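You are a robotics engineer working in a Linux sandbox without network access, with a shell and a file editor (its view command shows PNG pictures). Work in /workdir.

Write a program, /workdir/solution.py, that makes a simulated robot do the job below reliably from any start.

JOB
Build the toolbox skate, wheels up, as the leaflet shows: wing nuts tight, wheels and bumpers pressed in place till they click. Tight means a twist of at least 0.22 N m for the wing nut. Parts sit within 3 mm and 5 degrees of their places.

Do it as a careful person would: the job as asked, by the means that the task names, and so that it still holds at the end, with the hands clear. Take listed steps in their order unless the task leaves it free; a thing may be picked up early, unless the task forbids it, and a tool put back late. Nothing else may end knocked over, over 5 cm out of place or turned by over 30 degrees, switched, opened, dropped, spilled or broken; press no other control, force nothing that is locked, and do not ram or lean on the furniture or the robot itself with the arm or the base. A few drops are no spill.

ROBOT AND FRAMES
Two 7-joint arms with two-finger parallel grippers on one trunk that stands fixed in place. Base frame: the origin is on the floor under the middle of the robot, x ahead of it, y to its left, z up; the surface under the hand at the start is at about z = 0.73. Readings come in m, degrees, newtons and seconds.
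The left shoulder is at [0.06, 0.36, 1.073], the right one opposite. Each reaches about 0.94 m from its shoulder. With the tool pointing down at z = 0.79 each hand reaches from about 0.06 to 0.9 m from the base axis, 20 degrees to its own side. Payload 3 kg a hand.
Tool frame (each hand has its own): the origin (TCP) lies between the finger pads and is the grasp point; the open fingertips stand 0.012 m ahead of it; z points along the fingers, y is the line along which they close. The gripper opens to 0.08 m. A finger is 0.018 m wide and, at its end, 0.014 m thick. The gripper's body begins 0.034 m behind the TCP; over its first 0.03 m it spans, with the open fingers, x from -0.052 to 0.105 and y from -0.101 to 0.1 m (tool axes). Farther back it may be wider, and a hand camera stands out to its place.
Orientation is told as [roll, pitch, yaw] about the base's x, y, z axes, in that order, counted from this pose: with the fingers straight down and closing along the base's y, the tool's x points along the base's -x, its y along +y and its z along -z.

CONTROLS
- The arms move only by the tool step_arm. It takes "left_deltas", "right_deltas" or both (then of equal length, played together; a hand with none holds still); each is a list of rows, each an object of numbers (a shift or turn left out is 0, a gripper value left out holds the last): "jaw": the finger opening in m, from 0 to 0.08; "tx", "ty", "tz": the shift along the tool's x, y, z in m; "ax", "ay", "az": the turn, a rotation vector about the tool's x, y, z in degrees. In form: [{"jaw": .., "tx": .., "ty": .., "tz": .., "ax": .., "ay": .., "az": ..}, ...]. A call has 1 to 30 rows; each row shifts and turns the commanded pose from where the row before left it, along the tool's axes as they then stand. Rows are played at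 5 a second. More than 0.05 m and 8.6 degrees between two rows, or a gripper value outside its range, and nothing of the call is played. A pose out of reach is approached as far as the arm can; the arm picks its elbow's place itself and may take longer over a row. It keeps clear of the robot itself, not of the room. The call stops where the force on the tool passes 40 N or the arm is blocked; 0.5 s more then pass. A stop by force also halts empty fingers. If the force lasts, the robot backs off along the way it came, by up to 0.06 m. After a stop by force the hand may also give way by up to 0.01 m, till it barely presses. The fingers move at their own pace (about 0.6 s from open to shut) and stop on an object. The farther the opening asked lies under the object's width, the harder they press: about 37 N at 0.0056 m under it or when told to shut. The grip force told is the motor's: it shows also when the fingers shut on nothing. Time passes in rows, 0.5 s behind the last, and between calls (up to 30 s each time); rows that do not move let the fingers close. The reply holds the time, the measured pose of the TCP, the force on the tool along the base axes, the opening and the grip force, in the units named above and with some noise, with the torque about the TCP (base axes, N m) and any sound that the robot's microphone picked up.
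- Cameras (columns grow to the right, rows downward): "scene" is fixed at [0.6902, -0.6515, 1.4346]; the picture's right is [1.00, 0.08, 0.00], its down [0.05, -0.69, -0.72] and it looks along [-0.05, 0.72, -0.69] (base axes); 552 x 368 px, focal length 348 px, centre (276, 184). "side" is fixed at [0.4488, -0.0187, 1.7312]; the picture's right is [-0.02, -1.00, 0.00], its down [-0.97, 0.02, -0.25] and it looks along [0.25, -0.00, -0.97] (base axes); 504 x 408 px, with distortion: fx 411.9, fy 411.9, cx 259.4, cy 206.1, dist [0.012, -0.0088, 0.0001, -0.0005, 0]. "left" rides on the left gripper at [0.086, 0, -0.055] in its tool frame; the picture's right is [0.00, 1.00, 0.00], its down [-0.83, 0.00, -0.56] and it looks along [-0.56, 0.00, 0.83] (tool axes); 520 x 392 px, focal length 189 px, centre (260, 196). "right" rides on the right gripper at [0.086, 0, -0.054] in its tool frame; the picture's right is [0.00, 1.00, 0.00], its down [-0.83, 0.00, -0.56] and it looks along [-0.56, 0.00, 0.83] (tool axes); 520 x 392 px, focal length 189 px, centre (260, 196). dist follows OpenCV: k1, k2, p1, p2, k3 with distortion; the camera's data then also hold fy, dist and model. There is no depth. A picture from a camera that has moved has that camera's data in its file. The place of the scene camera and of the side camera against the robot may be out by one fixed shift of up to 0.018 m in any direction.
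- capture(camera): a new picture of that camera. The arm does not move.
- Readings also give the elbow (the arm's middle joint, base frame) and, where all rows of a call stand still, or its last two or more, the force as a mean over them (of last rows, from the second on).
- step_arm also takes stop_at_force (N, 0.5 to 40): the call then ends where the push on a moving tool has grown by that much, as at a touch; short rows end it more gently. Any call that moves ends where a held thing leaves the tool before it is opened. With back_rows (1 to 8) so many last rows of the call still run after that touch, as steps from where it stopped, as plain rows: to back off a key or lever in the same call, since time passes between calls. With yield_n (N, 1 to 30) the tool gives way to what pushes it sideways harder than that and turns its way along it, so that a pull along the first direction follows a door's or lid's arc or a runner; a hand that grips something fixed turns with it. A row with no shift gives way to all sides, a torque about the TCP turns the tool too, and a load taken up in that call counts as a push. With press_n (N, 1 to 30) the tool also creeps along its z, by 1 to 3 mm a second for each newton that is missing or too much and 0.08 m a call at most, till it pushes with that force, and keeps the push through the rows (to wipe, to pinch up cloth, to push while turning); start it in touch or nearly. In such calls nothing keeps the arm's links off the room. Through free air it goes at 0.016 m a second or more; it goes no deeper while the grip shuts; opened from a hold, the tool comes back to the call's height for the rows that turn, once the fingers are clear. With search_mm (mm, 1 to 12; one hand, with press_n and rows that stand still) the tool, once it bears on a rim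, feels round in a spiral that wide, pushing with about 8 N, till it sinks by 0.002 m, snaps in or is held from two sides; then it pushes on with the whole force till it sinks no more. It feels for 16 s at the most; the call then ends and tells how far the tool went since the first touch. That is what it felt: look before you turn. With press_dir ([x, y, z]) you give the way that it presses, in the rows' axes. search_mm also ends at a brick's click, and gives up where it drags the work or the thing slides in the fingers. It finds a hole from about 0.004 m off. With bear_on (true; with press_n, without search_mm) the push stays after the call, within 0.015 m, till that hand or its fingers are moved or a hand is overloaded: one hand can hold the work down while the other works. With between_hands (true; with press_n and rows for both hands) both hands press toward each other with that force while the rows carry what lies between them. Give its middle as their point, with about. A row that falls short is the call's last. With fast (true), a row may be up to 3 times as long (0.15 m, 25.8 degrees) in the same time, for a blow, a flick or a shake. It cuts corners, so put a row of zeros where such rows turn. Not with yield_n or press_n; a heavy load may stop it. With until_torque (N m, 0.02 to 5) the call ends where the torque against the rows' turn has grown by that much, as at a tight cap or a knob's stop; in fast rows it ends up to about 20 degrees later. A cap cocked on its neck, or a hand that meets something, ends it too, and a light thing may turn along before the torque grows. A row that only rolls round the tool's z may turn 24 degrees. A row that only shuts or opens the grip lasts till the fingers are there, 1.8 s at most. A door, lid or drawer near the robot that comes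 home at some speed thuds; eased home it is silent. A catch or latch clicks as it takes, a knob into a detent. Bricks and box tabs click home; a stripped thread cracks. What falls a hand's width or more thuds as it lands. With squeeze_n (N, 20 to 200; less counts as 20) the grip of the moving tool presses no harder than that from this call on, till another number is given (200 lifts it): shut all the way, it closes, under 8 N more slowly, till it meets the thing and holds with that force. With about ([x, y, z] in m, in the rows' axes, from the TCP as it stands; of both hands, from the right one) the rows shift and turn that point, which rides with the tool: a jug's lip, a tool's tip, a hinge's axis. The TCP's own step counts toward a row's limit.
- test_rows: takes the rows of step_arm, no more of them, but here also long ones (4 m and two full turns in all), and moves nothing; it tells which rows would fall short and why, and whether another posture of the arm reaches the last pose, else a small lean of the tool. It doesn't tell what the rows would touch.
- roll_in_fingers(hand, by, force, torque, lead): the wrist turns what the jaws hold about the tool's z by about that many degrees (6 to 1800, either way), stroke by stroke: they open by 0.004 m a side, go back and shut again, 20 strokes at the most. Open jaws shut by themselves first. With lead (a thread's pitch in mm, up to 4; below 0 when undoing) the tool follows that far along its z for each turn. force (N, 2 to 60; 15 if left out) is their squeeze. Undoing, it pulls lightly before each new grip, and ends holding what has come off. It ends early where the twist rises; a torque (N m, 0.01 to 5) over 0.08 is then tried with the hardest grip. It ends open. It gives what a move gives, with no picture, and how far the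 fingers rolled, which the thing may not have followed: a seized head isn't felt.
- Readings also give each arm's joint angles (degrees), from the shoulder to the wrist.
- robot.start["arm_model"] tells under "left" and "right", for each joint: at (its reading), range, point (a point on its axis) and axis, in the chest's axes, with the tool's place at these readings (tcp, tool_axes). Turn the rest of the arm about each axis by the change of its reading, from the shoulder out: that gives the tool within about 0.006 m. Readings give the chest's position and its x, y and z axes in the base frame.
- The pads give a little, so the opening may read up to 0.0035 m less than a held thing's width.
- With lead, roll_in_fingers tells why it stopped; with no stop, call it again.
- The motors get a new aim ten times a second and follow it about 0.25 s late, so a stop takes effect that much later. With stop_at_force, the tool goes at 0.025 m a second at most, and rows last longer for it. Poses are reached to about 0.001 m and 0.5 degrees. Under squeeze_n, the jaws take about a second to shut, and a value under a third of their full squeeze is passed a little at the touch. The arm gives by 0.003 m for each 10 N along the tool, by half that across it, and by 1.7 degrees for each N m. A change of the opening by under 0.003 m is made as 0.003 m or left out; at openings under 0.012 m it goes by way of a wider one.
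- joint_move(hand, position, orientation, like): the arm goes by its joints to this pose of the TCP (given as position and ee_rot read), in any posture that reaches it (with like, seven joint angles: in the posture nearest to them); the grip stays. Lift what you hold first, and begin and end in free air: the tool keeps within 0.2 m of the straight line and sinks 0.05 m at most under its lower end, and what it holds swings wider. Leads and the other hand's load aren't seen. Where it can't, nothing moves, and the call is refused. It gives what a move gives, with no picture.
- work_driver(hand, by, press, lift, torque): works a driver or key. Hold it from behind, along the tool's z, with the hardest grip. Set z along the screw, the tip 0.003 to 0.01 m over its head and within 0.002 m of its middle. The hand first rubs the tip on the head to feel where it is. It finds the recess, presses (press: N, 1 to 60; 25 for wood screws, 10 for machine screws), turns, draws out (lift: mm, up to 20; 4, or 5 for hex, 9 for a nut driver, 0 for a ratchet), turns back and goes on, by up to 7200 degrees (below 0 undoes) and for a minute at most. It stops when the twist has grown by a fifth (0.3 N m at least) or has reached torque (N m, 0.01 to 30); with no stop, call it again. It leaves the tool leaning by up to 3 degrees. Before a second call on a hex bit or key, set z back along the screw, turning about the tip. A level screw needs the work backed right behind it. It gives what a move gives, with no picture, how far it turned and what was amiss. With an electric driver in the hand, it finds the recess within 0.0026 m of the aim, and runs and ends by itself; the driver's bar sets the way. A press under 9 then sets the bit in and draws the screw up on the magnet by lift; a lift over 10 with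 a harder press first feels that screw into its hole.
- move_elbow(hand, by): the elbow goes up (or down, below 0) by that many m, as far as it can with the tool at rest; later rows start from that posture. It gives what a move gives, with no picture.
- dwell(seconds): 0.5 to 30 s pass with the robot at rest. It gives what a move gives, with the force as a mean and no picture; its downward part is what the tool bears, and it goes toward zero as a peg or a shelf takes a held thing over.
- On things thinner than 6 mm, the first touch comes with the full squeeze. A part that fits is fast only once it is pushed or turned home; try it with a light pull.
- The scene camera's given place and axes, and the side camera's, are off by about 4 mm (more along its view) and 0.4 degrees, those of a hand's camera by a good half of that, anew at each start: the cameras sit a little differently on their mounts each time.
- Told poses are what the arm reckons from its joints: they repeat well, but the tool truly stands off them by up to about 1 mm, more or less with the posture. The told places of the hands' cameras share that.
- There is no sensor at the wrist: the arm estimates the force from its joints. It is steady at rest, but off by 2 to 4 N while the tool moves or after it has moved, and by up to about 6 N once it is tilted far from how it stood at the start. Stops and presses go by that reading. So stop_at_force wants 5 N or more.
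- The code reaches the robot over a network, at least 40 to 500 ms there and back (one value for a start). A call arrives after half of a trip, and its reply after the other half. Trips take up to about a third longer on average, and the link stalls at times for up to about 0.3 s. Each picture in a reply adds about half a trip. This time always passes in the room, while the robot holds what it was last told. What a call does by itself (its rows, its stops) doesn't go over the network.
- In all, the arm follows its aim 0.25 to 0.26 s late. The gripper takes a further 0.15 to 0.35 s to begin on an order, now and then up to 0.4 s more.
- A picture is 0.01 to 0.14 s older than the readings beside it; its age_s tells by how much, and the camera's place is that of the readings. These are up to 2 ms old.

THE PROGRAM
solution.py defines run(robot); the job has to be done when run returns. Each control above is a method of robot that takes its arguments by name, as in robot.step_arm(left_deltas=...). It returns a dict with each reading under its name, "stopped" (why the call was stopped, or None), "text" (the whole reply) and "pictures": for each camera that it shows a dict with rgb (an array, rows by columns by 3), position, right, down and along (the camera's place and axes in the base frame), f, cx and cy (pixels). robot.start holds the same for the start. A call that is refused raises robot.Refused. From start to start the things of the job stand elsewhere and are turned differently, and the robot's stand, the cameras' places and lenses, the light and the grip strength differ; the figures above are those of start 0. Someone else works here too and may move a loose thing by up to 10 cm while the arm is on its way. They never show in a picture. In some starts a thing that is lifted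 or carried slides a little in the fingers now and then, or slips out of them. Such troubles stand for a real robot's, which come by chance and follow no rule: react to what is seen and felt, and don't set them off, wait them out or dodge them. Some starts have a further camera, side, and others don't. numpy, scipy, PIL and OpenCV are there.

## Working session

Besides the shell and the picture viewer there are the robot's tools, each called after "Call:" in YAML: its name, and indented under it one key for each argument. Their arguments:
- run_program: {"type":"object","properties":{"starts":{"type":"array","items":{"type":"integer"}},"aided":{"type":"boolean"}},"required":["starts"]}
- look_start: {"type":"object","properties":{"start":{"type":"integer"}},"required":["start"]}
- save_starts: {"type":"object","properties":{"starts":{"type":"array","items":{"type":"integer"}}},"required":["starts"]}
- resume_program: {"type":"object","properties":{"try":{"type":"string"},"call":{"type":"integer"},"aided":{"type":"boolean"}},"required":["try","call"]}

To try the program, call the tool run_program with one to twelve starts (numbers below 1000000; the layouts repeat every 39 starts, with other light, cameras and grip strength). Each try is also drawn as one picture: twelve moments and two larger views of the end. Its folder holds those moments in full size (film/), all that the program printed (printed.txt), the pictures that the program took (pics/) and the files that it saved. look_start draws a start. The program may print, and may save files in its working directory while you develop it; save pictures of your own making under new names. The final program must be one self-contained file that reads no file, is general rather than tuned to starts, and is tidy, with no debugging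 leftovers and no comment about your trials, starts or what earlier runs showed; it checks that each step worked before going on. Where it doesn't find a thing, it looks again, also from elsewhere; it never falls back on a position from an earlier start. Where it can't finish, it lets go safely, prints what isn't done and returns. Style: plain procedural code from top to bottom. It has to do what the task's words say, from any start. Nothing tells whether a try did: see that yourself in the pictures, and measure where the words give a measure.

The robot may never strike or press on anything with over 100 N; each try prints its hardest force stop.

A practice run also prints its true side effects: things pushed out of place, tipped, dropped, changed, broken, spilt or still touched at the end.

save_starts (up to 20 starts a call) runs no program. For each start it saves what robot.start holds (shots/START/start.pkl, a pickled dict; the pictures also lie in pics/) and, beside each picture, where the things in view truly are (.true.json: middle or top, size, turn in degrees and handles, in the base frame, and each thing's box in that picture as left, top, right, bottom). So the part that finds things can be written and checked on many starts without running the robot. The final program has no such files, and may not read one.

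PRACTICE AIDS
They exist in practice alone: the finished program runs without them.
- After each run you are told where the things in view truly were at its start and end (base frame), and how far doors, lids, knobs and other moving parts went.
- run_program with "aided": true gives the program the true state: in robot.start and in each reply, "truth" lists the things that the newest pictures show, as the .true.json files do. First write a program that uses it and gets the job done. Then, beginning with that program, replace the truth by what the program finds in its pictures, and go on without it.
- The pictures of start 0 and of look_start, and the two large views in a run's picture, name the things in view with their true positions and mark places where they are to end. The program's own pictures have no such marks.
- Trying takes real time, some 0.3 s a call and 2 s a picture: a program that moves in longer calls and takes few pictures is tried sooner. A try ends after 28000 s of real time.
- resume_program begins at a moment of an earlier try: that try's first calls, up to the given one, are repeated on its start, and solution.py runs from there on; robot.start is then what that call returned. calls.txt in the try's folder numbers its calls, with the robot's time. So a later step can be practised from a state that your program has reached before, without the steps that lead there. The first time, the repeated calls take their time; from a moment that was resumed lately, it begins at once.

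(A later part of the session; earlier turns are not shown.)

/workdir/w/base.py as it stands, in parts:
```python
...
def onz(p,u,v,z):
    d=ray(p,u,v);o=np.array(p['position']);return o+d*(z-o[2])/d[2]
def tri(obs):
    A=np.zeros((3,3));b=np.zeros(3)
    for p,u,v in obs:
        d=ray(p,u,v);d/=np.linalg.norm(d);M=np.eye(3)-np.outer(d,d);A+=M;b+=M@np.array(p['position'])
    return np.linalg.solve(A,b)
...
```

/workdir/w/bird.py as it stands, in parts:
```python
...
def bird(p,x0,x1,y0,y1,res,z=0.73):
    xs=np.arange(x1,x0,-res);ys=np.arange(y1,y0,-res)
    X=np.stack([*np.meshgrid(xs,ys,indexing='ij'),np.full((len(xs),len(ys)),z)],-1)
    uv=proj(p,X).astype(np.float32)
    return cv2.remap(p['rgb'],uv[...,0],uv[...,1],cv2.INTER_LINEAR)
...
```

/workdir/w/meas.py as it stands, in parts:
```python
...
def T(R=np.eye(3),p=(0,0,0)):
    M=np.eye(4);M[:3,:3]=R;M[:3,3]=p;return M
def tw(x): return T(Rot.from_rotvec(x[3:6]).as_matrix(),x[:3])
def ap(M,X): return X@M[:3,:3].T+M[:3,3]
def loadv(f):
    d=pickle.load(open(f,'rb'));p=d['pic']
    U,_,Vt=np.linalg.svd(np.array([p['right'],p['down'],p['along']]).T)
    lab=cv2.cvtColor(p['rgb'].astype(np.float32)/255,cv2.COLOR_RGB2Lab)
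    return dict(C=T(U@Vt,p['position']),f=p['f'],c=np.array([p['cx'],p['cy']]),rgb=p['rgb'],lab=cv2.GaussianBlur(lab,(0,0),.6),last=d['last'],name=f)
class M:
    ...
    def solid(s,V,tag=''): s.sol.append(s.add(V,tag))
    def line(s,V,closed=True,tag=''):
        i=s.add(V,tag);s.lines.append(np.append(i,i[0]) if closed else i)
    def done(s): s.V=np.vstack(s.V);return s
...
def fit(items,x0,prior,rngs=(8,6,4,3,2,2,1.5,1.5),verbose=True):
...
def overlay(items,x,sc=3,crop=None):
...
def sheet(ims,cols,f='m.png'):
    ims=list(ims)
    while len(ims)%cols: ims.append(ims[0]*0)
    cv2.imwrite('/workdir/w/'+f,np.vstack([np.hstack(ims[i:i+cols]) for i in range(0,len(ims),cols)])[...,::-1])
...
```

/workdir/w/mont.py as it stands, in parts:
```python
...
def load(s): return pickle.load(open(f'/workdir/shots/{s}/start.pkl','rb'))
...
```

```bash
cd /workdir; cat w/meas.py; cat w/meas2.py
```

```text
from base import *
from scipy.spatial import ConvexHull
from scipy.ndimage import map_coordinates
def T(R=np.eye(3),p=(0,0,0)):
    M=np.eye(4);M[:3,:3]=R;M[:3,3]=p;return M
def tw(x): return T(Rot.from_rotvec(x[3:6]).as_matrix(),x[:3])
def ap(M,X): return X@M[:3,:3].T+M[:3,3]
def loadv(f):
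    d=pickle.load(open(f,'rb'));p=d['pic']
    U,_,Vt=np.linalg.svd(np.array([p['right'],p['down'],p['along']]).T)
    lab=cv2.cvtColor(p['rgb'].astype(np.float32)/255,cv2.COLOR_RGB2Lab)
    return dict(C=T(U@Vt,p['position']),f=p['f'],c=np.array([p['cx'],p['cy']]),rgb=p['rgb'],lab=cv2.GaussianBlur(lab,(0,0),.6),last=d['last'],name=f)
class M:
    def __init__(s): s.V=[];s.n=0;s.sol=[];s.lines=[];s.tag=[]
    def add(s,V,tag):
        V=np.array(V,float);i=np.arange(s.n,s.n+len(V));s.V.append(V);s.n+=len(V);return i
    def solid(s,V,tag=''): s.sol.append(s.add(V,tag))
    def line(s,V,closed=True,tag=''):
        i=s.add(V,tag);s.lines.append(np.append(i,i[0]) if closed else i)
    def done(s): s.V=np.vstack(s.V);return s
def ring(r,z,c=(0,0),n=32):
    a=np.arange(n)*2*np.pi/n;return np.c_[c[0]+r*np.cos(a),c[1]+r*np.sin(a),np.full(n,z)]
def lathe(prof,c=(0,0),n=32): return np.vstack([ring(r,z,c,n) for r,z in prof])
def samp(V,idx,step):
    L=np.r_[0,np.cumsum(np.linalg.norm(np.diff(V[idx],axis=0),axis=1))];n=max(2,int(L[-1]/step))
    s=(np.arange(n)+.5)*L[-1]/n;k=np.searchsorted(L,s)-1
    return np.c_[idx[k],idx[k+1],(s-L[k])/(L[k+1]-L[k])]
def pts(V,s): return V[s[:,0].astype(int)]*(1-s[:,2:])+V[s[:,1].astype(int)]*s[:,2:]
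def visible(m,Vc,step):
    pl=[ConvexHull(Vc[i]).equations for i in m.sol];out=[]
    for k,i in enumerate(m.sol):
        h=cv2.convexHull((Vc[i,:2]/np.maximum(Vc[i,2:],.005)).astype(np.float32)*1000,returnPoints=False)[:,0]
        s=samp(Vc,i[np.append(h,h[0])],step);P=pts(Vc,s);ok=np.ones(len(s),bool)
        for j,e in enumerate(pl):
            if j!=k: ok&=(P@e[:,:3].T+e[:,3]).max(1)>1e-4
        out.append(s[ok])
    out+=[samp(Vc,i,step) for i in m.lines]
    s=np.vstack(out);P=pts(Vc,s);ok=P[:,2]>.02
    for e in pl:
        a=P@e[:,:3].T+e[:,3]+1.5e-4;b=-P@e[:,:3].T
        t=-a/np.where(abs(b)<1e-12,1e-12,b)
        ok&=np.where(b<0,t,0).max(1).clip(0)>=np.where(b>=0,t,1).min(1)
    return s[ok]
def pix(v,P,fs=1): return v['c']-OFF+v['f']*fs*P[:,:2]/P[:,2:]
OFF=0.5
def search(v,uv,n,rng):
    d=np.arange(-rng-1,rng+1.01,.5);t=np.c_[-n[:,1],n[:,0]];prof=0
    for k in(-.8,0,.8):
        q=(uv[:,None]+d[None,:,None]*n[:,None]+k*t[:,None]).astype(np.float32)
        prof=prof+cv2.remap(v['lab'],q[...,0],q[...,1],cv2.INTER_CUBIC)/3
    g=np.linalg.norm(prof[:,2:]-prof[:,:-2],axis=2);d=d[1:-1]
    pk=(g[:,1:-1]>=g[:,:-2])&(g[:,1:-1]>g[:,2:])
    sc=pk*np.sqrt(g[:,1:-1])*np.exp(-.5*(d[1:-1]/(rng*.6))**2);k=sc.argmax(1)+1;r=np.arange(len(k))
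    a,b,c=g[r,k-1],g[r,k],g[r,k+1]
    return d[k]+.25*(a-c)/np.minimum(a-2*b+c,-1e-6),(sc.max(1)>0)*b*b/(b*b+16)
def free(v,uv,fing=True):
    ok=(uv[:,0]>6)&(uv[:,0]<513)&(uv[:,1]>6)&(uv[:,1]<350)
    if fing: ok&=~((uv[:,1]>244)&(abs(uv[:,0]-260)>68)&(abs(uv[:,0]-260)<135+(uv[:,1]-244)*.9))
    return ok
def fit(items,x0,prior,rngs=(8,6,4,3,2,2,1.5,1.5),verbose=True):
    # items: (view, f(x)->(model, camera-frame vertices, focal scale), step, mask fingers)
    x=np.array(x0,float);prior=np.array(prior,float)
    for rng in rngs:
        J=[];E=[];W=[]
        for v,fn,step,fing in items:
            m,Vc,fs=fn(x);s=visible(m,Vc,step);uv=pix(v,pts(Vc,s),fs);k=free(v,uv,fing);s,uv=s[k],uv[k]
            if not len(s):continue
            s2=s+[0,0,1e-3];t=pix(v,pts(Vc,s2),fs)-uv;t/=np.linalg.norm(t,axis=1)[:,None];n=np.c_[-t[:,1],t[:,0]]
            e,w=search(v,uv,n,rng)
            j=[]
            for i in range(len(x)):
                _,V2,f2=fn(x+np.eye(len(x))[i]*1e-5);j.append(((pix(v,pts(V2,s),f2)-uv)*n).sum(1)/1e-5)
            J.append(np.array(j).T);E.append(e);W.append(w)
        J,E,W=np.vstack(J),np.concatenate(E),np.concatenate(W);dx=np.zeros(len(x))
        for it in range(6):
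            w=W/(1+((E-J@dx)/(rng/3))**2)**2
            H=J.T@(J*w[:,None])+np.diag(1/prior**2);dx=np.linalg.solve(H,J.T@(w*E)-(x-x0)/prior**2)
        x=x+dx
    if verbose: print('n',len(E),'med',np.median(abs(E-J@dx)[W>.5]).round(3))
    return x,np.sqrt(np.diag(np.linalg.inv(H)))
def overlay(items,x,sc=3,crop=None):
    out=[]
    for v,fn,step,fing in items:
        m,Vc,fs=fn(x);uv=pix(v,pts(Vc,visible(m,Vc,step)),fs)
        im=cv2.resize(v['rgb'],None,fx=sc,fy=sc,interpolation=cv2.INTER_CUBIC)
        for a in (uv+.5)*sc-.5:
            if abs(a).max()<1e4: cv2.circle(im,(int(round(a[0])),int(round(a[1]))),1,(0,255,0),-1)
        if crop:
            c=np.median(uv,0)*sc;im=cv2.getRectSubPix(im,(crop[0]*sc,crop[1]*sc),(float(int(c[0]))+.5,float(int(c[1]))+.5))
        out.append(im)
    return out
def sheet(ims,cols,f='m.png'):
    ims=list(ims)
    while len(ims)%cols: ims.append(ims[0]*0)
    cv2.imwrite('/workdir/w/'+f,np.vstack([np.hstack(ims[i:i+cols]) for i in range(0,len(ims),cols)])[...,::-1])
def deck(g):
    L,W,r,th,sx,sy,sh,sr,px,ph,pr,cx,cy,ch,cr=g;m=M()
    a=np.linspace(0,np.pi/2,7)
    o=np.vstack([np.c_[i*(L-r)+r*np.cos(a+k*np.pi/2),j*(W-r)+r*np.sin(a+k*np.pi/2)] for k,(i,j) in enumerate([(1,1),(-1,1),(-1,-1),(1,-1)])])
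    m.solid(np.vstack([np.c_[o,np.zeros(len(o))],np.c_[o,np.full(len(o),-th)]]))
    for i in(1,-1):
        for j in(1,-1):
            for (x,y,h,r) in [(sx,sy,sh,sr),(px,sy,ph,pr),(cx,cy,ch,cr)]:
                m.solid(lathe([(r,0),(r,h-.001),(r-.001,h)],(j*y,i*x),16)[:,[1,0,2]])
    return m.done()
if __name__=='__main__':
    vs=[loadv(f'../runs/004_start0/deck{i}.pkl') for i in range(8)]+[loadv(f'../runs/003_start0/obj{i}.pkl') for i in range(3)]
    g0=[.17,.075,.01,.006,.059,.04,.018,.004,.117,.006,.004,.16,.065,.012,.005]
    def mk(v):
        def fn(x):
            m=deck(x[11:]);P=T(Rot.from_euler('z',np.pi/2+x[9]).as_matrix(),x[6:9])
            return m,ap(np.linalg.inv(v['C']@tw(x[:6]))@P,m.V),1+x[10]
        return fn
    items=[(v,mk(v),.003,True) for v in vs]
    x0=np.r_[np.zeros(6),.651,.04,.738,0,0,g0]
    x,s=fit(items,x0,np.r_[[.003]*3,[.005]*3,.02,.02,.01,.05,.003,[1e-5]*15],(12,10,8,6))
    x,s=fit(items,x,np.r_[[.003]*3,[.005]*3,.02,.02,.01,.05,.003,[.003]*15],(6,5,4,3,2,2,1.5))
    np.set_printoptions(suppress=True,linewidth=150);print((x*1000).round(2));print((s*1000).round(2));np.save('xdeck.npy',x)
    sheet(overlay([items[i] for i in (0,6)],x,3),1)
from meas import *
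np.set_printoptions(suppress=True,linewidth=150)
xd=np.load('xdeck.npy')
def prism(xz,y0,y1): return np.array([[x,y,z] for x,z in xz for y in (y0,y1)])
def fork(g):
    a,b,w,th,ct,cb,zs,ws,H,to,ti,sl,zv,r1,r2,hs=g;m=M()
    m.solid(prism([(-a,0),(b,0),(b,th),(-a,th)],-w,w))
    m.line([(-cb,w,th),(-a,w,th),(-a,-w,th),(-cb,-w,th)],False);m.line([(b,w-ct,th),(b,ct-w,th)],False)
    m.line(ring(r1,th));m.line(ring(r2,th,(-hs,0)))
    for s in(1,-1):
        m.solid(prism([(-cb,th),(cb,th),(ws,zs),(-ws,zs)],s*w,s*(w-ct)))
        m.line([(-cb,s*(w-ct),th),(cb,s*(w-ct),th)],False)
        for k in(1,-1): m.solid(prism([(k*ws,zs),(k*to,H),(k*ti,H),(k*sl,zv),(k*sl,zs)],s*w,s*(w-ct)))
        for y in(s*w,s*(w-ct)):
            m.line([(-sl,y,zs),(sl,y,zs)],False)
            for k in(1,-1): m.line([(k*to,y,H),(k*ti,y,H)],False)
    return m.done()
def nut(g):
    R,h,r,t,x0,z0,x1,z1,x2,z2,x3,z3,x4,z4,R2=g;m=M()
    m.solid(lathe([(R,0),(R2,h)]));m.line(ring(r,h))
    for k in(1,-1): m.solid(prism([(k*x0,z0),(k*x1,z1),(k*x2,z2),(k*x3,z3),(k*x4,z4)],-t,t))
    return m.done()
def bumper(g):
    R,H,c,cz,r=g;m=M();m.solid(lathe([(R,0),(R,H-cz),(R-c,H)],n=48));m.line(ring(r,H));return m.done()
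def wheel(g):
    R,w,c,hub,hz,sr,sl,cr,cz=g;m=M();a=np.linspace(0,np.pi/2,4)
    m.solid(lathe([(R-c+c*np.cos(t),s*(w-c+c*np.sin(t))) for t in a for s in(1,-1)],n=48))
    m.solid(lathe([(sr,-sl),(sr,sl)],n=16));m.line(ring(hub,hz));m.line(ring(hub,-hz));return m.done()
def run(files,build,g0,p0,step,gp=.002,tilt=False,crop=(150,120),rngs=(6,5,4,3,2,2,1.5,1.5)):
    vs=[loadv('../runs/'+f+'.pkl') for f in files]
    def mk(v):
        def fn(x):
            m=build(x[6:]);P=T(Rot.from_euler('xyz',x[3:6]).as_matrix(),x[:3])
            return m,ap(np.linalg.inv(v['C']@tw(xd[:6]))@P,m.V),1+xd[10]
        return fn
    items=[(v,mk(v),step,True) for v in vs]
    x0=np.r_[p0,np.array(g0)/1000];t=.1 if tilt else 1e-5
    x,s=fit(items,x0,np.r_[.01,.01,.01 if tilt else 1e-5,t,t,.1,[1e-5]*len(g0)],(6,5,4))
    x,s=fit(items,x,np.r_[.01,.01,.01,t,t,.1,[gp]*len(g0)],rngs)
    print(build.__name__,x[:3].round(4),np.degrees(x[3:6]).round(1),(x[6:]*1000).round(2));return overlay(items,x,3,crop)
r=np.radians
ims=run([f'004_start0/fork{i}' for i in range(6)]+['003_start0/obj3','003_start0/obj4','004_start0/deck0'],fork,[73,19,18,3,3.5,19,28,16,43,11,7,4.3,39,4.5,4.5,58],[.508+.027*np.cos(r(75)),.025+.027*np.sin(r(75)),.73,0,0,r(75)],.0015)[:3]
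ims+=run([f'004_start0/nut{i}' for i in range(5)]+['003_start0/obj4','003_start0/obj5','004_start0/deck6'],nut,[8.5,9,4.2,1.7,6,3,18,13,18,18,12,19,6,9,8],[.499,-.08,.73,0,0,r(13)],.001)[:3]
ims+=run(['003_start0/obj6','003_start0/obj3','003_start0/obj5','004_start0/nut4','004_start0/nut2'],bumper,[17,14,2.5,2,5.2],[.425,-.099,.73,0,0,0],.001)[:1]
ims+=run([f'004_start0/wheel{i}' for i in range(3)]+['003_start0/obj7'],wheel,[25,11,3,17,11,4,20,7,13],[.829,-.137,.75,0,0,0],.001,tilt=True)[:1]
ims+=run([f'004_start0/wheel{i}' for i in range(3)]+['003_start0/obj7'],wheel,[25,11,3,17,11,4,20,7,13],[.821,-.068,.76,r(90),0,0],.001,tilt=True)[:1]
sheet(ims,3)
```

View /workdir/start0/pics/000_scene.png

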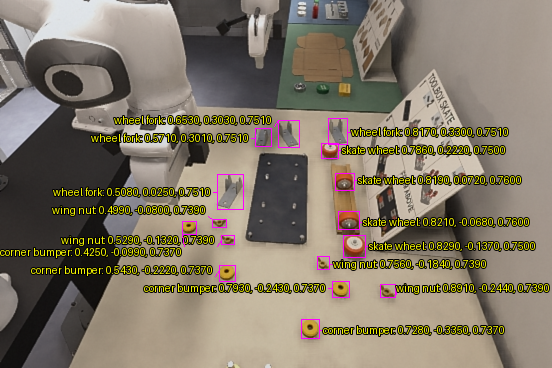

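```bash
cd /workdir; cat w/meas3.py w/bird.py w/up.py; cat solution.py | sed -n 58,140p; ls shots/3/pics; python3 -c "
import json,pickle
t=json.load(open('shots/3/pics/000_scene.true.json'))
print(json.dumps(t)[:1500])
s=pickle.load(open('shots/3/start.pkl','rb'))
print(s.keys());print(s['arm_model']);print(s['text'])
"
```

```text
import meas
from meas import *
np.set_printoptions(suppress=True,linewidth=150)
vs=[loadv(f'../runs/004_start0/deck{i}.pkl') for i in range(8)]+[loadv(f'../runs/003_start0/obj{i}.pkl') for i in range(3)]
g=np.array([170,75,12,4,55,41,13.4,4,113,8,3.6,158,63,12,5])/1000
for off in (0.5,0):
    meas.OFF=off
    def mk(v):
        def fn(x):
            m=deck(x[11:]);P=T(Rot.from_euler('z',np.pi/2+x[9]).as_matrix(),x[6:9])
            return m,ap(np.linalg.inv(v['C']@tw(x[:6]))@P,m.V),1+x[10]
        return fn
    items=[(v,mk(v),.003,True) for v in vs]
    for zp in (.01,1e-5):
        x,s=fit(items,np.r_[np.zeros(6),.6456,.0396,.738,0,0,g],np.r_[[.003]*3,[.005]*3,.02,.02,zp,.05,1e-6,[1e-6]*3,.002,1e-6,1e-6,.002,.002,1e-6,.002,.002,1e-6,1e-6,.002,.002],(6,5,4,3,2,2,1.5))
        print(off,(x*1000).round(2))
    if off==.5: np.save('xdeck.npy',x);xd=x
meas.OFF=.5
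# mount
for v in vs[:3]:
    p,R=pose('right',v['last']);print((np.linalg.inv(T(R,p))@v['C']).round(4)[:3].ravel())
def pads(g,w):
    x1,x2,a,b,zt,zr,o,px,pz=g;m=M()
    for s in(1,-1):
        y=w/2
        m.line([(x1,s*(y+.002),zt),(x1,s*(y+a),zt),(x2,s*(y+b),zr),(-x2,s*(y+b),zr),(-x2,s*(y+.002),zr)],False)
    return m.done()
vs=[loadv(f'../runs/{f}.pkl') for f in ['008_start0/w4','008_start0/w6','008_start0/w8','008_start0/b3','008_start0/w3','003_start0/obj6','004_start0/fork1','004_start0/nut3']]
Cn=T(np.array([[0,1,0],[-.8269,0,-.5624],[-.5624,0,.8269]]).T,[0.086,0,-0.0545])
Ms=[]
for v in vs:
    p,R=pose('right',v['last']);Ms.append(np.linalg.inv(T(R,p))@v['C'])
Mm=T(Rot.from_matrix([m[:3,:3] for m in Ms]).mean().as_matrix(),np.median([m[:3,3] for m in Ms],0));print(Mm)
def mk2(v):
    def fn(x):
        m=pads(x[3:],v['last']['right_gripper_width']);return m,ap(np.linalg.inv(Mm@tw(xd[:6]))@tw(np.r_[0,x[0],0,x[1],0,x[2]]),m.V),1
    return fn
items=[(v,mk2(v),.0007,False) for v in vs]
x,s=fit(items,np.r_[0,0,0,.009,.009,.009,.011,.012,-.008,0,0,0],np.r_[.002,.005,.005,[.003]*9],(6,5,4,3,2,2,1.5));print((x*1000).round(2),(s*1000).round(2))
sheet([i[700:1000,400:1160] for i in overlay(items[::2],x,3)],2)
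from base import *
def bird(p,x0,x1,y0,y1,res,z=0.73):
    xs=np.arange(x1,x0,-res);ys=np.arange(y1,y0,-res)
    X=np.stack([*np.meshgrid(xs,ys,indexing='ij'),np.full((len(xs),len(ys)),z)],-1)
    uv=proj(p,X).astype(np.float32)
    return cv2.remap(p['rgb'],uv[...,0],uv[...,1],cv2.INTER_LINEAR)
if __name__=='__main__':
    ims=[]
    for s in [1,5,7,15,16,17,19,21,23,28,32,36]:
        d=pickle.load(open(f'../shots/{s}/start.pkl','rb'))['pictures']
        im=bird(d['side'],0.2,1.15,-0.75,0.75,0.003).copy()
        for y in (0.36,-0.36):
            for r in (0.80,):
                cv2.circle(im,(int((0.75-y)/.003),int((1.15-.06)/.003)),int(r/.003),(0,255,0),1)
        cv2.putText(im,str(s),(5,20),0,.7,(255,0,0),2);ims.append(im)
    cv2.imwrite('m.png',np.vstack([np.hstack(ims[i*3:i*3+3]) for i in range(4)])[...,::-1])
import sys,cv2,numpy as np
# up.py out cols scale file[:x0,y0,x1,y1] ...
out,cols,sc=sys.argv[1],int(sys.argv[2]),float(sys.argv[3])
ims=[]
for a in sys.argv[4:]:
    f,*c=a.split(':');im=cv2.imread(f)
    if c:
        x0,y0,x1,y1=map(int,c[0].split(','));im=im[y0:y1,x0:x1]
    ims.append(cv2.resize(im,None,fx=sc,fy=sc,interpolation=cv2.INTER_CUBIC))
H=max(i.shape[0] for i in ims);W=max(i.shape[1] for i in ims)
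ims=[cv2.copyMakeBorder(i,0,H-i.shape[0],0,W-i.shape[1],0) for i in ims]
while len(ims)%cols: ims.append(ims[0]*0)
cv2.imwrite(out,np.vstack([np.hstack(ims[i:i+cols]) for i in range(0,len(ims),cols)]))
    print('   truth',[(t['centre'],t['yaw'],t['tilt']) for t in r['truth'] if name in t['name'] and np.linalg.norm(np.array(t['centre'][:2])-near[:2])<.08])
def run(robot):
    S['robot']=robot;S['r']=robot.step_arm(right_deltas=[{}])
    h='right'
    go(h,[0.6037,0.095,0.86])
    c=np.array([0.8211,-0.068,0.760]);R=rot([0,-20,1])
    go(h,c+[-.02,0,.1],R,jaw=0.045)
    fine(h,c-0.021*R[:,2],R)
    step(h,[dict(jaw=0.0)],squeeze_n=200);show('grip',h)
    go(h,c+[-.02,0,.09])
    t=np.array([0.6034,0.1526,0.738+.0345]);R=rot([0,0,90])
    go(h,t+[0,0,.08],R);fine(h,t+[0,0,.021+.014],R);tru('skate',t,h)
    for i in range(11):
        step(h,[dict(tz=.002),{},{}]);show('in',h)
        if S['r'][h+'_force'][2]>28:break
    snap(h,'w2');tru('skate',t,h)
    for i in range(6):
        step(h,[dict(tz=-.003),{},{}]);show('out',h)
        if S['r'][h+'_force'][2]<-7:break
    step(h,[dict(tz=.002)]);show('back',h)
    step(h,[dict(jaw=0.04)]);show('open',h);go(h,t+[0,0,.1]);snap(h,'w3');tru('skate',t,h)
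    c=np.array([0.829,-0.1375,0.750]);R=rot([0,-15,-15])
    go(h,c+[-.03,0,.1],R,jaw=0.060);go(h,c+[0,0,.05],R);fine(h,c+[0,0,.004],R);show('at',h)
    step(h,[dict(jaw=0.0)]);show('grip',h)
    go(h,c+[0,0,.05]);snap(h,'w4')
    c=np.array([0.62,-0.35,0.750])
    go(h,c+[0,0,.05]);go(h,c+[0,0,.010]);p,R=pose(h);step(h,rows_to(p,R,p-[0,0,.008],R,.001),stop_at_force=5);show('set',h)
    step(h,[dict(jaw=0.066)]);go(h,c+[0,0,.06]);tru('skate',c,h)
    R=rot([0,50,90]);go(h,c+[0,0,.06],R);snap(h,'w5');fine(h,c,R);show('at',h)
    step(h,[dict(jaw=0.0)]);show('grip',h)
    go(h,c+[0,0,.04]);snap(h,'w6')
    R=rot([0,-40,90]);go(h,c+[0,0,.04],R);snap(h,'w7');tru('skate',c,h);go(h,c+[0,0,.009],R)
    p,_=pose(h);step(h,rows_to(p,R,p-[0,0,.006],R,.001),stop_at_force=5);show('set',h)
    step(h,[dict(jaw=0.066)]);tru('skate',c,h);go(h,c+[0,0,.07]);tru('skate',c,h);go(h,c+[0,0,.07],rot([0,0,90]));tru('skate',c,h);snap(h,'w8')
    robot.dwell(seconds=5);tru('skate',c,h)
    c=np.array([0.543,-0.222,0.730]);R=rot([0,0,90])
    go(h,c+[0,0,.1],R,jaw=.05);fine(h,c+[0,0,.0145],R);step(h,[dict(jaw=0.032)]);show('grip',h)
    go(h,c+[0,0,.09]);snap(h,'b0')
    t=np.array([0.6447-.063,0.0396+.158,0.738]);R=rot([0,0,105])
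    go(h,t+[0,0,.09],R);fine(h,t+[0,0,.0145+.014],R);tru('bumper',t,h)
    for i in range(14):
        step(h,[dict(tz=.002),{},{}]);show('in',h)
        if S['r'][h+'_force'][2]>28:break
    step(h,[dict(jaw=0.045)]);show('open',h);go(h,t+[0,0,.1]);snap(h,'b3');tru('bumper',t,h)
000_left.json
000_left.png
000_left.true.json
000_right.json
000_right.png
000_right.true.json
000_scene.json
000_scene.png
000_scene.true.json
000_side.json
000_side.png
000_side.true.json
{"time_s": 0.0, "things": [{"name": "wheel fork", "centre": [0.492, 0.036, 0.751], "size": [0.036, 0.092, 0.043], "yaw": -91.0, "tilt": 0, "foot_top_z": [0.73, 0.773], "box": [325, 162, 363, 185]}, {"name": "wheel fork", "centre": [0.581, 0.242, 0.751], "size": [0.036, 0.092, 0.043], "yaw": 39.0, "tilt": 0, "foot_top_z": [0.73, 0.773], "box": [317, 234, 360, 267]}, {"name": "wheel fork", "centre": [0.947, 0.308, 0.751], "size": [0.036, 0.092, 0.043], "yaw": 167.0, "tilt": 0, "foot_top_z": [0.73, 0.773], "box": [168, 289, 192, 337]}, {"name": "wheel fork", "centre": [0.681, 0.289, 0.751], "size": [0.036, 0.092, 0.043], "yaw": 143.0, "tilt": 0, "foot_top_z": [0.73, 0.773], "box": [286, 252, 317, 299]}, {"name": "wing nut", "centre": [0.839, -0.184, 0.739], "size": [0.036, 0.017, 0.019], "yaw": 137.0, "tilt": 0, "foot_top_z": [0.73, 0.749], "box": [197, 134, 208, 143]}, {"name": "wing nut", "centre": [0.506, -0.104, 0.739], "size": [0.036, 0.017, 0.019], "yaw": -49.0, "tilt": 0, "foot_top_z": [0.73, 0.749], "box": [318, 134, 329, 143]}, {"name": "wing nut", "centre": [0.843, -0.38, 0.739], "size": [0.036, 0.017, 0.019], "yaw": -176.0, "tilt": 0, "foot_top_z": [0.73, 0.749], "box": [188, 93, 200, 100]}, {"name": "wing nut", "centre": [0.722, -0.217, 0.739], "size": [0.036, 0.017, 0.019], "yaw": 156.0, "tilt": 0,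 "foot_top_z": [0.73, 0.749], "box": [235, 121, 247, 129]}, {"name": "skate wheel", "centre": [0.805, 0.25, 0.75], "size": [0.04, 0.05, 0.05], "yaw": 2.0, "tilt": 90, "foo
dict_keys(['stopped', 'text', 'time_s', 'left_position', 'left_ee_rot', 'left_force', 'left_torque', 'left_gripper_width', 'left_finger_force', 'left_joint angles', 'left_elbow', 'right_position', 'right_ee_rot', 'right_force', 'right_torque', 'right_gripper_width', 'right_finger_force', 'right_joint angles', 'right_elbow', 'chest position', 'chest axes', 'pictures', 'arm_model'])
{'left': {'at': [10.12, -9.08, 5.1, 141.9, 1.12, 47.13, 14.5], 'range': [[-164.0, 164.0], [-99.0, 99.0], [-164.0, 164.0], [6.0, 174.0], [-164.0, 164.0], [-33.0, 179.0], [-209.0, 119.0]], 'point': [[0.06, 0.36, 0.0], [0.06, 0.36, 0.0], [0.0109, 0.3688, 0.312], [0.0895, 0.3473, 0.325], [0.4161, 0.2618, 0.1244], [0.4161, 0.2618, 0.1244], [0.5014, 0.2399, 0.0174]], 'axis': [[0.0, 0.0, -1.0], [0.1757, 0.9845, 0.0], [0.1554, -0.0277, -0.9875], [0.2613, 0.9652, 0.014], [-0.7102, 0.1824, 0.68], [0.2485, 0.9686, -0.0003], [-0.0004, 0.0004, 1.0]], 'slides': [False, False, False, False, False, False, False], 'tcp': [0.5015, 0.2398, -0.0826], 'tool_axes': [[-1.0, -0.0019, -0.0004], [-0.0019, 1.0, -0.0004], [0.0004, -0.0004, -1.0]]}, 'right': {'at': [5.43, -3.33, 2.94, 136.66, 0.17, 46.74, 8.23], 'range': [[-164.0, 164.0], [-99.0, 99.0], [-164.0, 164.0], [6.0, 174.0], [-164.0, 164.0], [-33.0, 179.0], [-209.0, 119.0]], 'point': [[0.06, -0.36, 0.0], [0.06, -0.36, 0.0], [0.0417, -0.3617, 0.3155], [0.1232, -0.3497, 0.3203], [0.4556, -0.3014, 0.1167], [0.4556, -0.3014, 0.1167], [0.5426, -0.2889, 0.0096]], 'axis': [[0.0, 0.0, 1.0], [-0.0946, 0.9955, 0.0], [-0.0579, -0.0055, 0.9983], [-0.1455, 0.9894, -0.003], [0.7199, 0.1038, -0.6862], [-0.1435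, 0.9897, -0.0008], [-0.0012, -0.001, -1.0]], 'slides': [False, False, False, False, False, False, False], 'tcp': [0.5425, -0.289, -0.0904], 'tool_axes': [[-1.0, -0.0003, 0.0012], [-0.0003, 1.0, -0.001], [-0.0012, -0.001, -1.0]]}}
time_s: 0.0
left_position: [0.5015, 0.24, 0.9903]
left_ee_rot: [0.0, 0.0, 0.1]
left_force: [0.0, 0.0, 0.0]
left_torque: [0.0, 0.0, 0.0]
left_gripper_width: 0.08
left_finger_force: 0.1
left_joint angles: [10.1, -9.1, 5.1, 141.9, 1.1, 47.1, 14.5]
left_elbow: [0.0891, 0.3471, 1.3979]
right_position: [0.5426, -0.2887, 0.9826]
right_ee_rot: [-0.1, 0.1, 0.0]
right_force: [0.0, 0.0, 0.0]
right_torque: [0.0, 0.0, 0.0]
right_gripper_width: 0.08
right_finger_force: 0.2
right_joint angles: [5.4, -3.3, 2.9, 136.7, 0.2, 46.7, 8.2]
right_elbow: [0.1231, -0.35, 1.393]
chest position: [0.0001, 0.0, 1.0732]
chest axes: [[1.0, 0.0004, 0.0], [-0.0004, 1.0, 0.0], [0.0, 0.0, 1.0]]
```

```bash
cd /workdir/w; python3 - <<'E'
from bird import *
ims=[]
for s in [1,3,5,7,15,16]:
    d=pickle.load(open(f'../shots/{s}/start.pkl','rb'))['pictures']
    im=bird(d['side'] if 'side' in d else d['scene'],0.2,1.15,-0.7,0.7,0.0028).copy()
    for y in (0.36,-0.36):
        cv2.circle(im,(int((0.7-y)/.0028),int((1.15-.06)/.0028)),int(.8/.0028),(0,255,0),1)
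    cv2.putText(im,str(s),(5,20),0,.7,(255,0,0),2);ims.append(im)
cv2.imwrite('m.png',np.vstack([np.hstack(ims[i*3:i*3+3]) for i in range(2)])[...,::-1])
E
python3 up.py m2.png 3 1 ../shots/{1,3,5}/pics/000_left.png ../shots/{1,3,5}/pics/000_right.png
```

```text
(no output)
```

View /workdir/w/m.png

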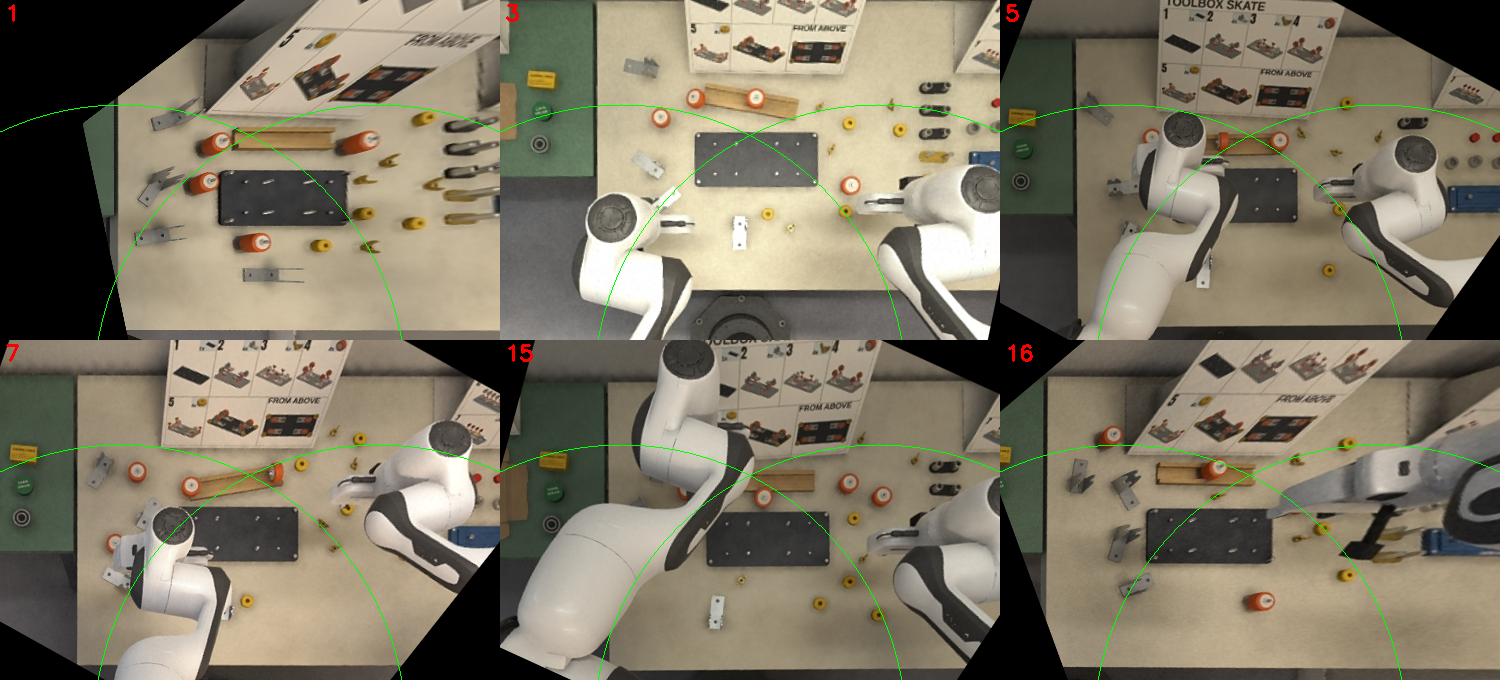

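View /workdir/w/m2.png

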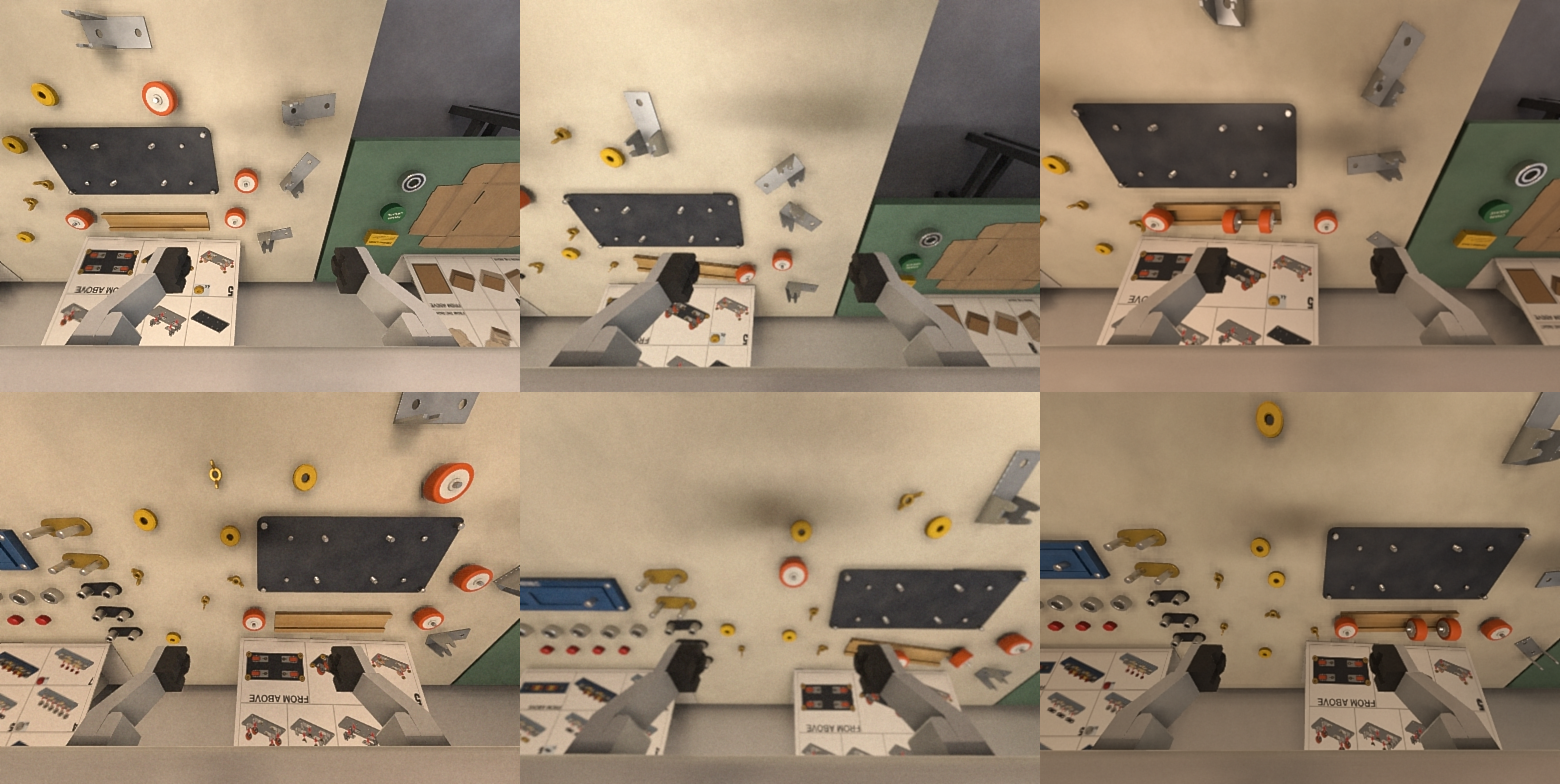

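```bash
cd /workdir/w; ls ../runs/003_start0 ../runs/004_start0 | tr '\n' ' '; python3 up.py m.png 2 1.5 ../runs/004_start0/wheel{0,1}.png ../runs/003_start0/{obj7,leaf8}.png
```

```text
../runs/003_start0: calls.txt film film.png leaf0.pkl leaf0.png leaf1.pkl leaf1.png leaf2.pkl leaf2.png leaf3.pkl leaf3.png leaf4.pkl leaf4.png leaf5.pkl leaf5.png leaf6.pkl leaf6.png leaf7.pkl leaf7.png leaf8.pkl leaf8.png obj0.pkl obj0.png obj1.pkl obj1.png obj2.pkl obj2.png obj3.pkl obj3.png obj4.pkl obj4.png obj5.pkl obj5.png obj6.pkl obj6.png obj7.pkl obj7.png pics printed.txt solution.py  ../runs/004_start0: calls.txt deck0.pkl deck0.png deck1.pkl deck1.png deck2.pkl deck2.png deck3.pkl deck3.png deck4.pkl deck4.png deck5.pkl deck5.png deck6.pkl deck6.png deck7.pkl deck7.png film film.png fork0.pkl fork0.png fork1.pkl fork1.png fork2.pkl fork2.png fork3.pkl fork3.png fork4.pkl fork4.png fork5.pkl fork5.png hand0.pkl hand0.png hand1.pkl hand1.png hand2.pkl hand2.png nut0.pkl nut0.png nut1.pkl nut1.png nut2.pkl nut2.png nut3.pkl nut3.png nut4.pkl nut4.png own0.pkl own0.png own1.pkl own1.png pics printed.txt solution.py wheel0.pkl wheel0.png wheel1.pkl wheel1.png wheel2.pkl wheel2.png 
```

View /workdir/w/m.png

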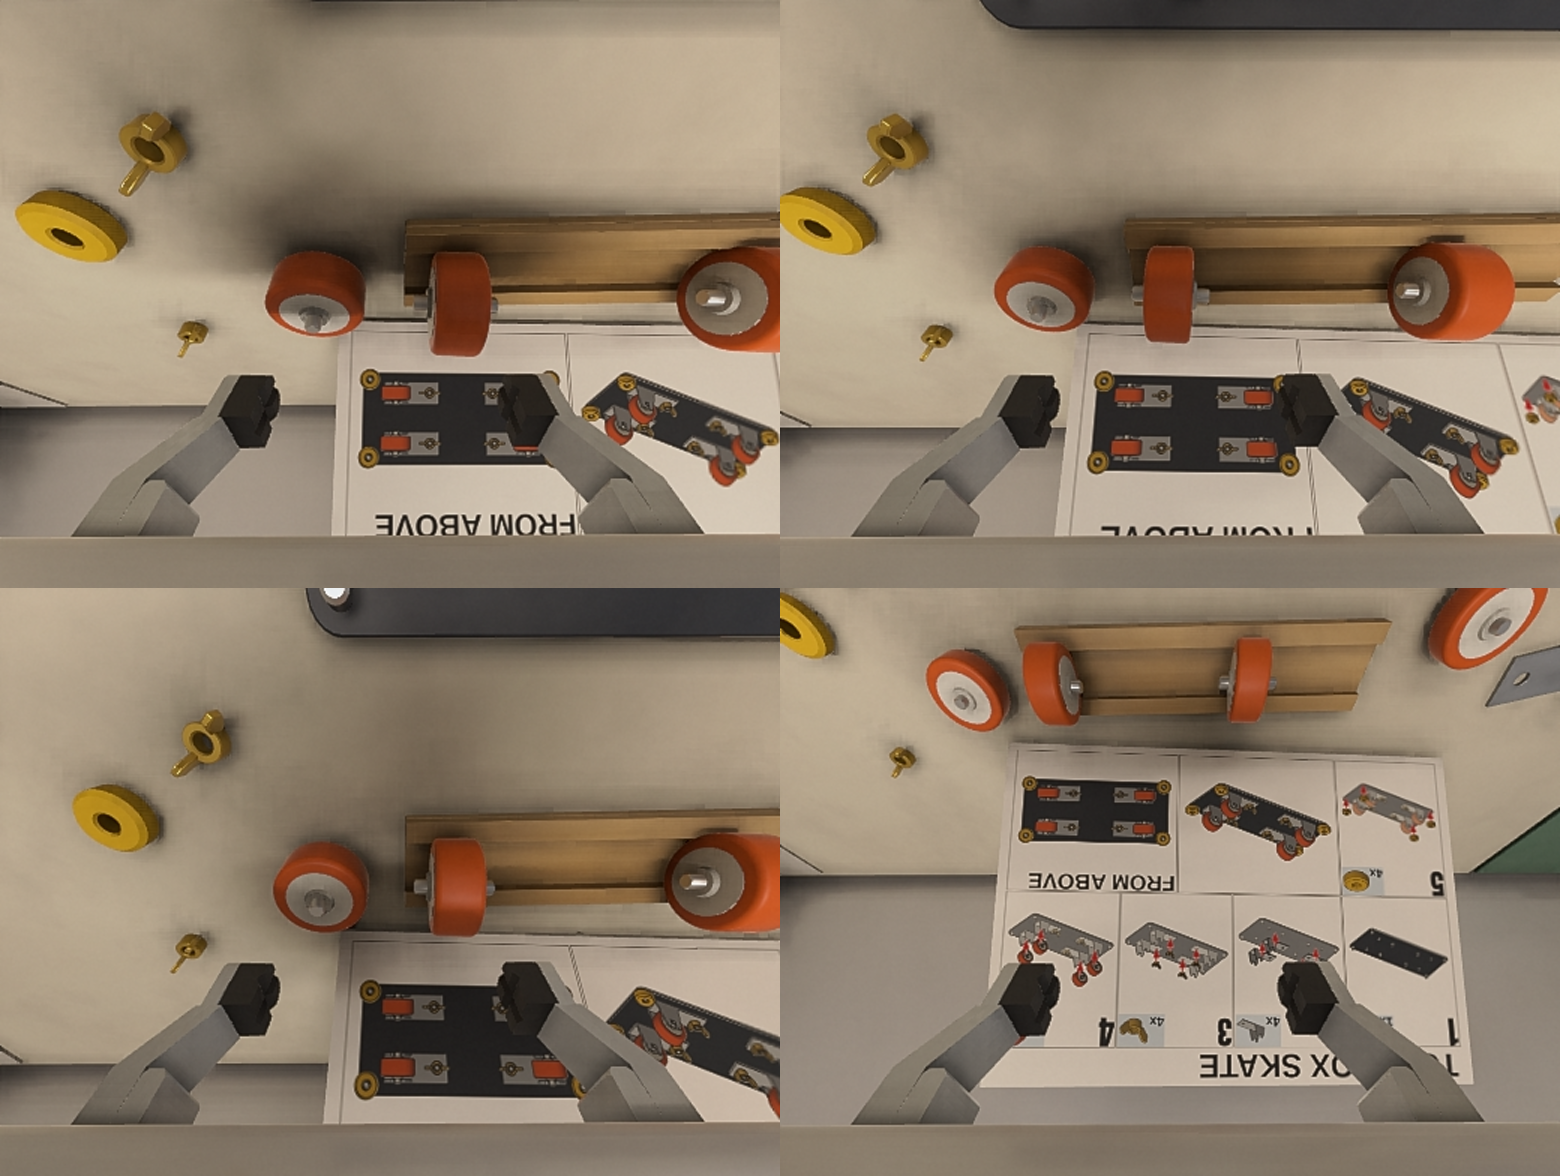

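```bash
cd /workdir/w; cat > meas4.py <<'E'
from meas import *
np.set_printoptions(suppress=True,linewidth=150)
xd=np.load('xdeck.npy')
def box(x0,x1,y0,y1,z0,z1): return [[x,y,z] for x in(x0,x1) for y in(y0,y1) for z in(z0,z1)]
def tray(g):
    L,W,b,t,H=g;m=M();m.solid(box(-W,W,-L,L,0,b))
    for s in(1,-1):
        m.solid(box(s*W,s*(W-t),-L,L,b,H));m.line([(s*W,L,H),(s*(W-t),L,H),(s*(W-t),-L,H),(s*W,-L,H)])
    return m.done()
def leaf(g):
    W,H,a,b,c,e=g;m=M();m.solid(box(0,H,-W,W,-.001,0))
    for x in(a,b,c): m.line([(x,-W+e,0),(x,W-e,0)],False)
    for s in(1,-1): m.line([(a,s*(W-e),0),(c,s*(W-e),0)],False)
    return m.done()
def run(files,build,g0,p0,pr,step,gp=.004,rngs=(6,5,4,3,2,2,1.5,1.5)):
    vs=[loadv('../runs/'+f+'.pkl') for f in files]
    def mk(v):
        def fn(x):
            m=build(x[6:]);P=T(Rot.from_euler('xyz',x[3:6]).as_matrix(),x[:3])
            return m,ap(np.linalg.inv(v['C']@tw(xd[:6]))@P,m.V),1+xd[10]
        return fn
    items=[(v,mk(v),step,True) for v in vs]
    x0=np.r_[p0,np.array(g0)/1000]
    x,s=fit(items,x0,np.r_[pr,[gp/2]*len(g0)],(10,8,6,5,4))
    x,s=fit(items,x,np.r_[pr,[gp]*len(g0)],rngs)
    print(build.__name__,x[:3].round(4),np.degrees(x[3:6]).round(1),(x[6:]*1000).round(2));return overlay(items,x,2)
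L=lambda f:pickle.load(open('../runs/'+f+'.pkl','rb'))['pic']
a,b=L('003_start0/leaf8'),L('003_start0/obj7')
for u,v in [(1016,627),(1391,619),(1356,708)]: print(onz(a,(u-780)/1.5,(v-588)/1.5,.742))
print(tri([(a,(1012-780)/1.5,(745-588)/1.5),(b,342/1.5,(933-588)/1.5)]))
for u,v in [(1012,745),(1444,757)]: print(onz(a,(u-780)/1.5,(v-588)/1.5,.732))
ims=run(['003_start0/leaf8','003_start0/obj7','004_start0/wheel0','004_start0/wheel1','004_start0/wheel2','004_start0/deck0'],tray,[130,30,5,8,13],[.818,.035,.73,0,0,0],[.01,.01,1e-5,1e-5,1e-5,.1],.003)[:1]
ims+=run(['003_start0/leaf8','003_start0/obj7','004_start0/wheel0','004_start0/wheel1','003_start0/leaf0','003_start0/leaf3'],leaf,[212,310,8,138,268,8],[.882,.056,.732,0,-np.radians(64),0],[.01,.01,.002,1e-5,.1,.1],.005)[:1]
sheet([i[:700,150:1000] for i in ims],2)
E
python3 meas4.py
```

```text
[ 0.79111569 -0.09205084  0.742     ]
[0.7867377  0.16478183 0.742     ]
[0.84252544 0.17053975 0.742     ]
[ 0.87751396 -0.13548301  0.73603187]
[ 0.87945541 -0.13751112  0.732     ]
[0.89174613 0.28894143 0.732     ]
n 3377 med 0.215
n 3006 med 0.2
tray [0.8205 0.0381 0.73  ] [-0. -0.  1.] [129.79  27.91  11.97  -0.14  11.92]
n 2034 med 0.169
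n 2035 med 0.154
leaf [0.884  0.0745 0.7361] [ -0.  -60.2  -2.2] [209.8  310.9   -0.01 136.83 270.03  -0.  ]
```

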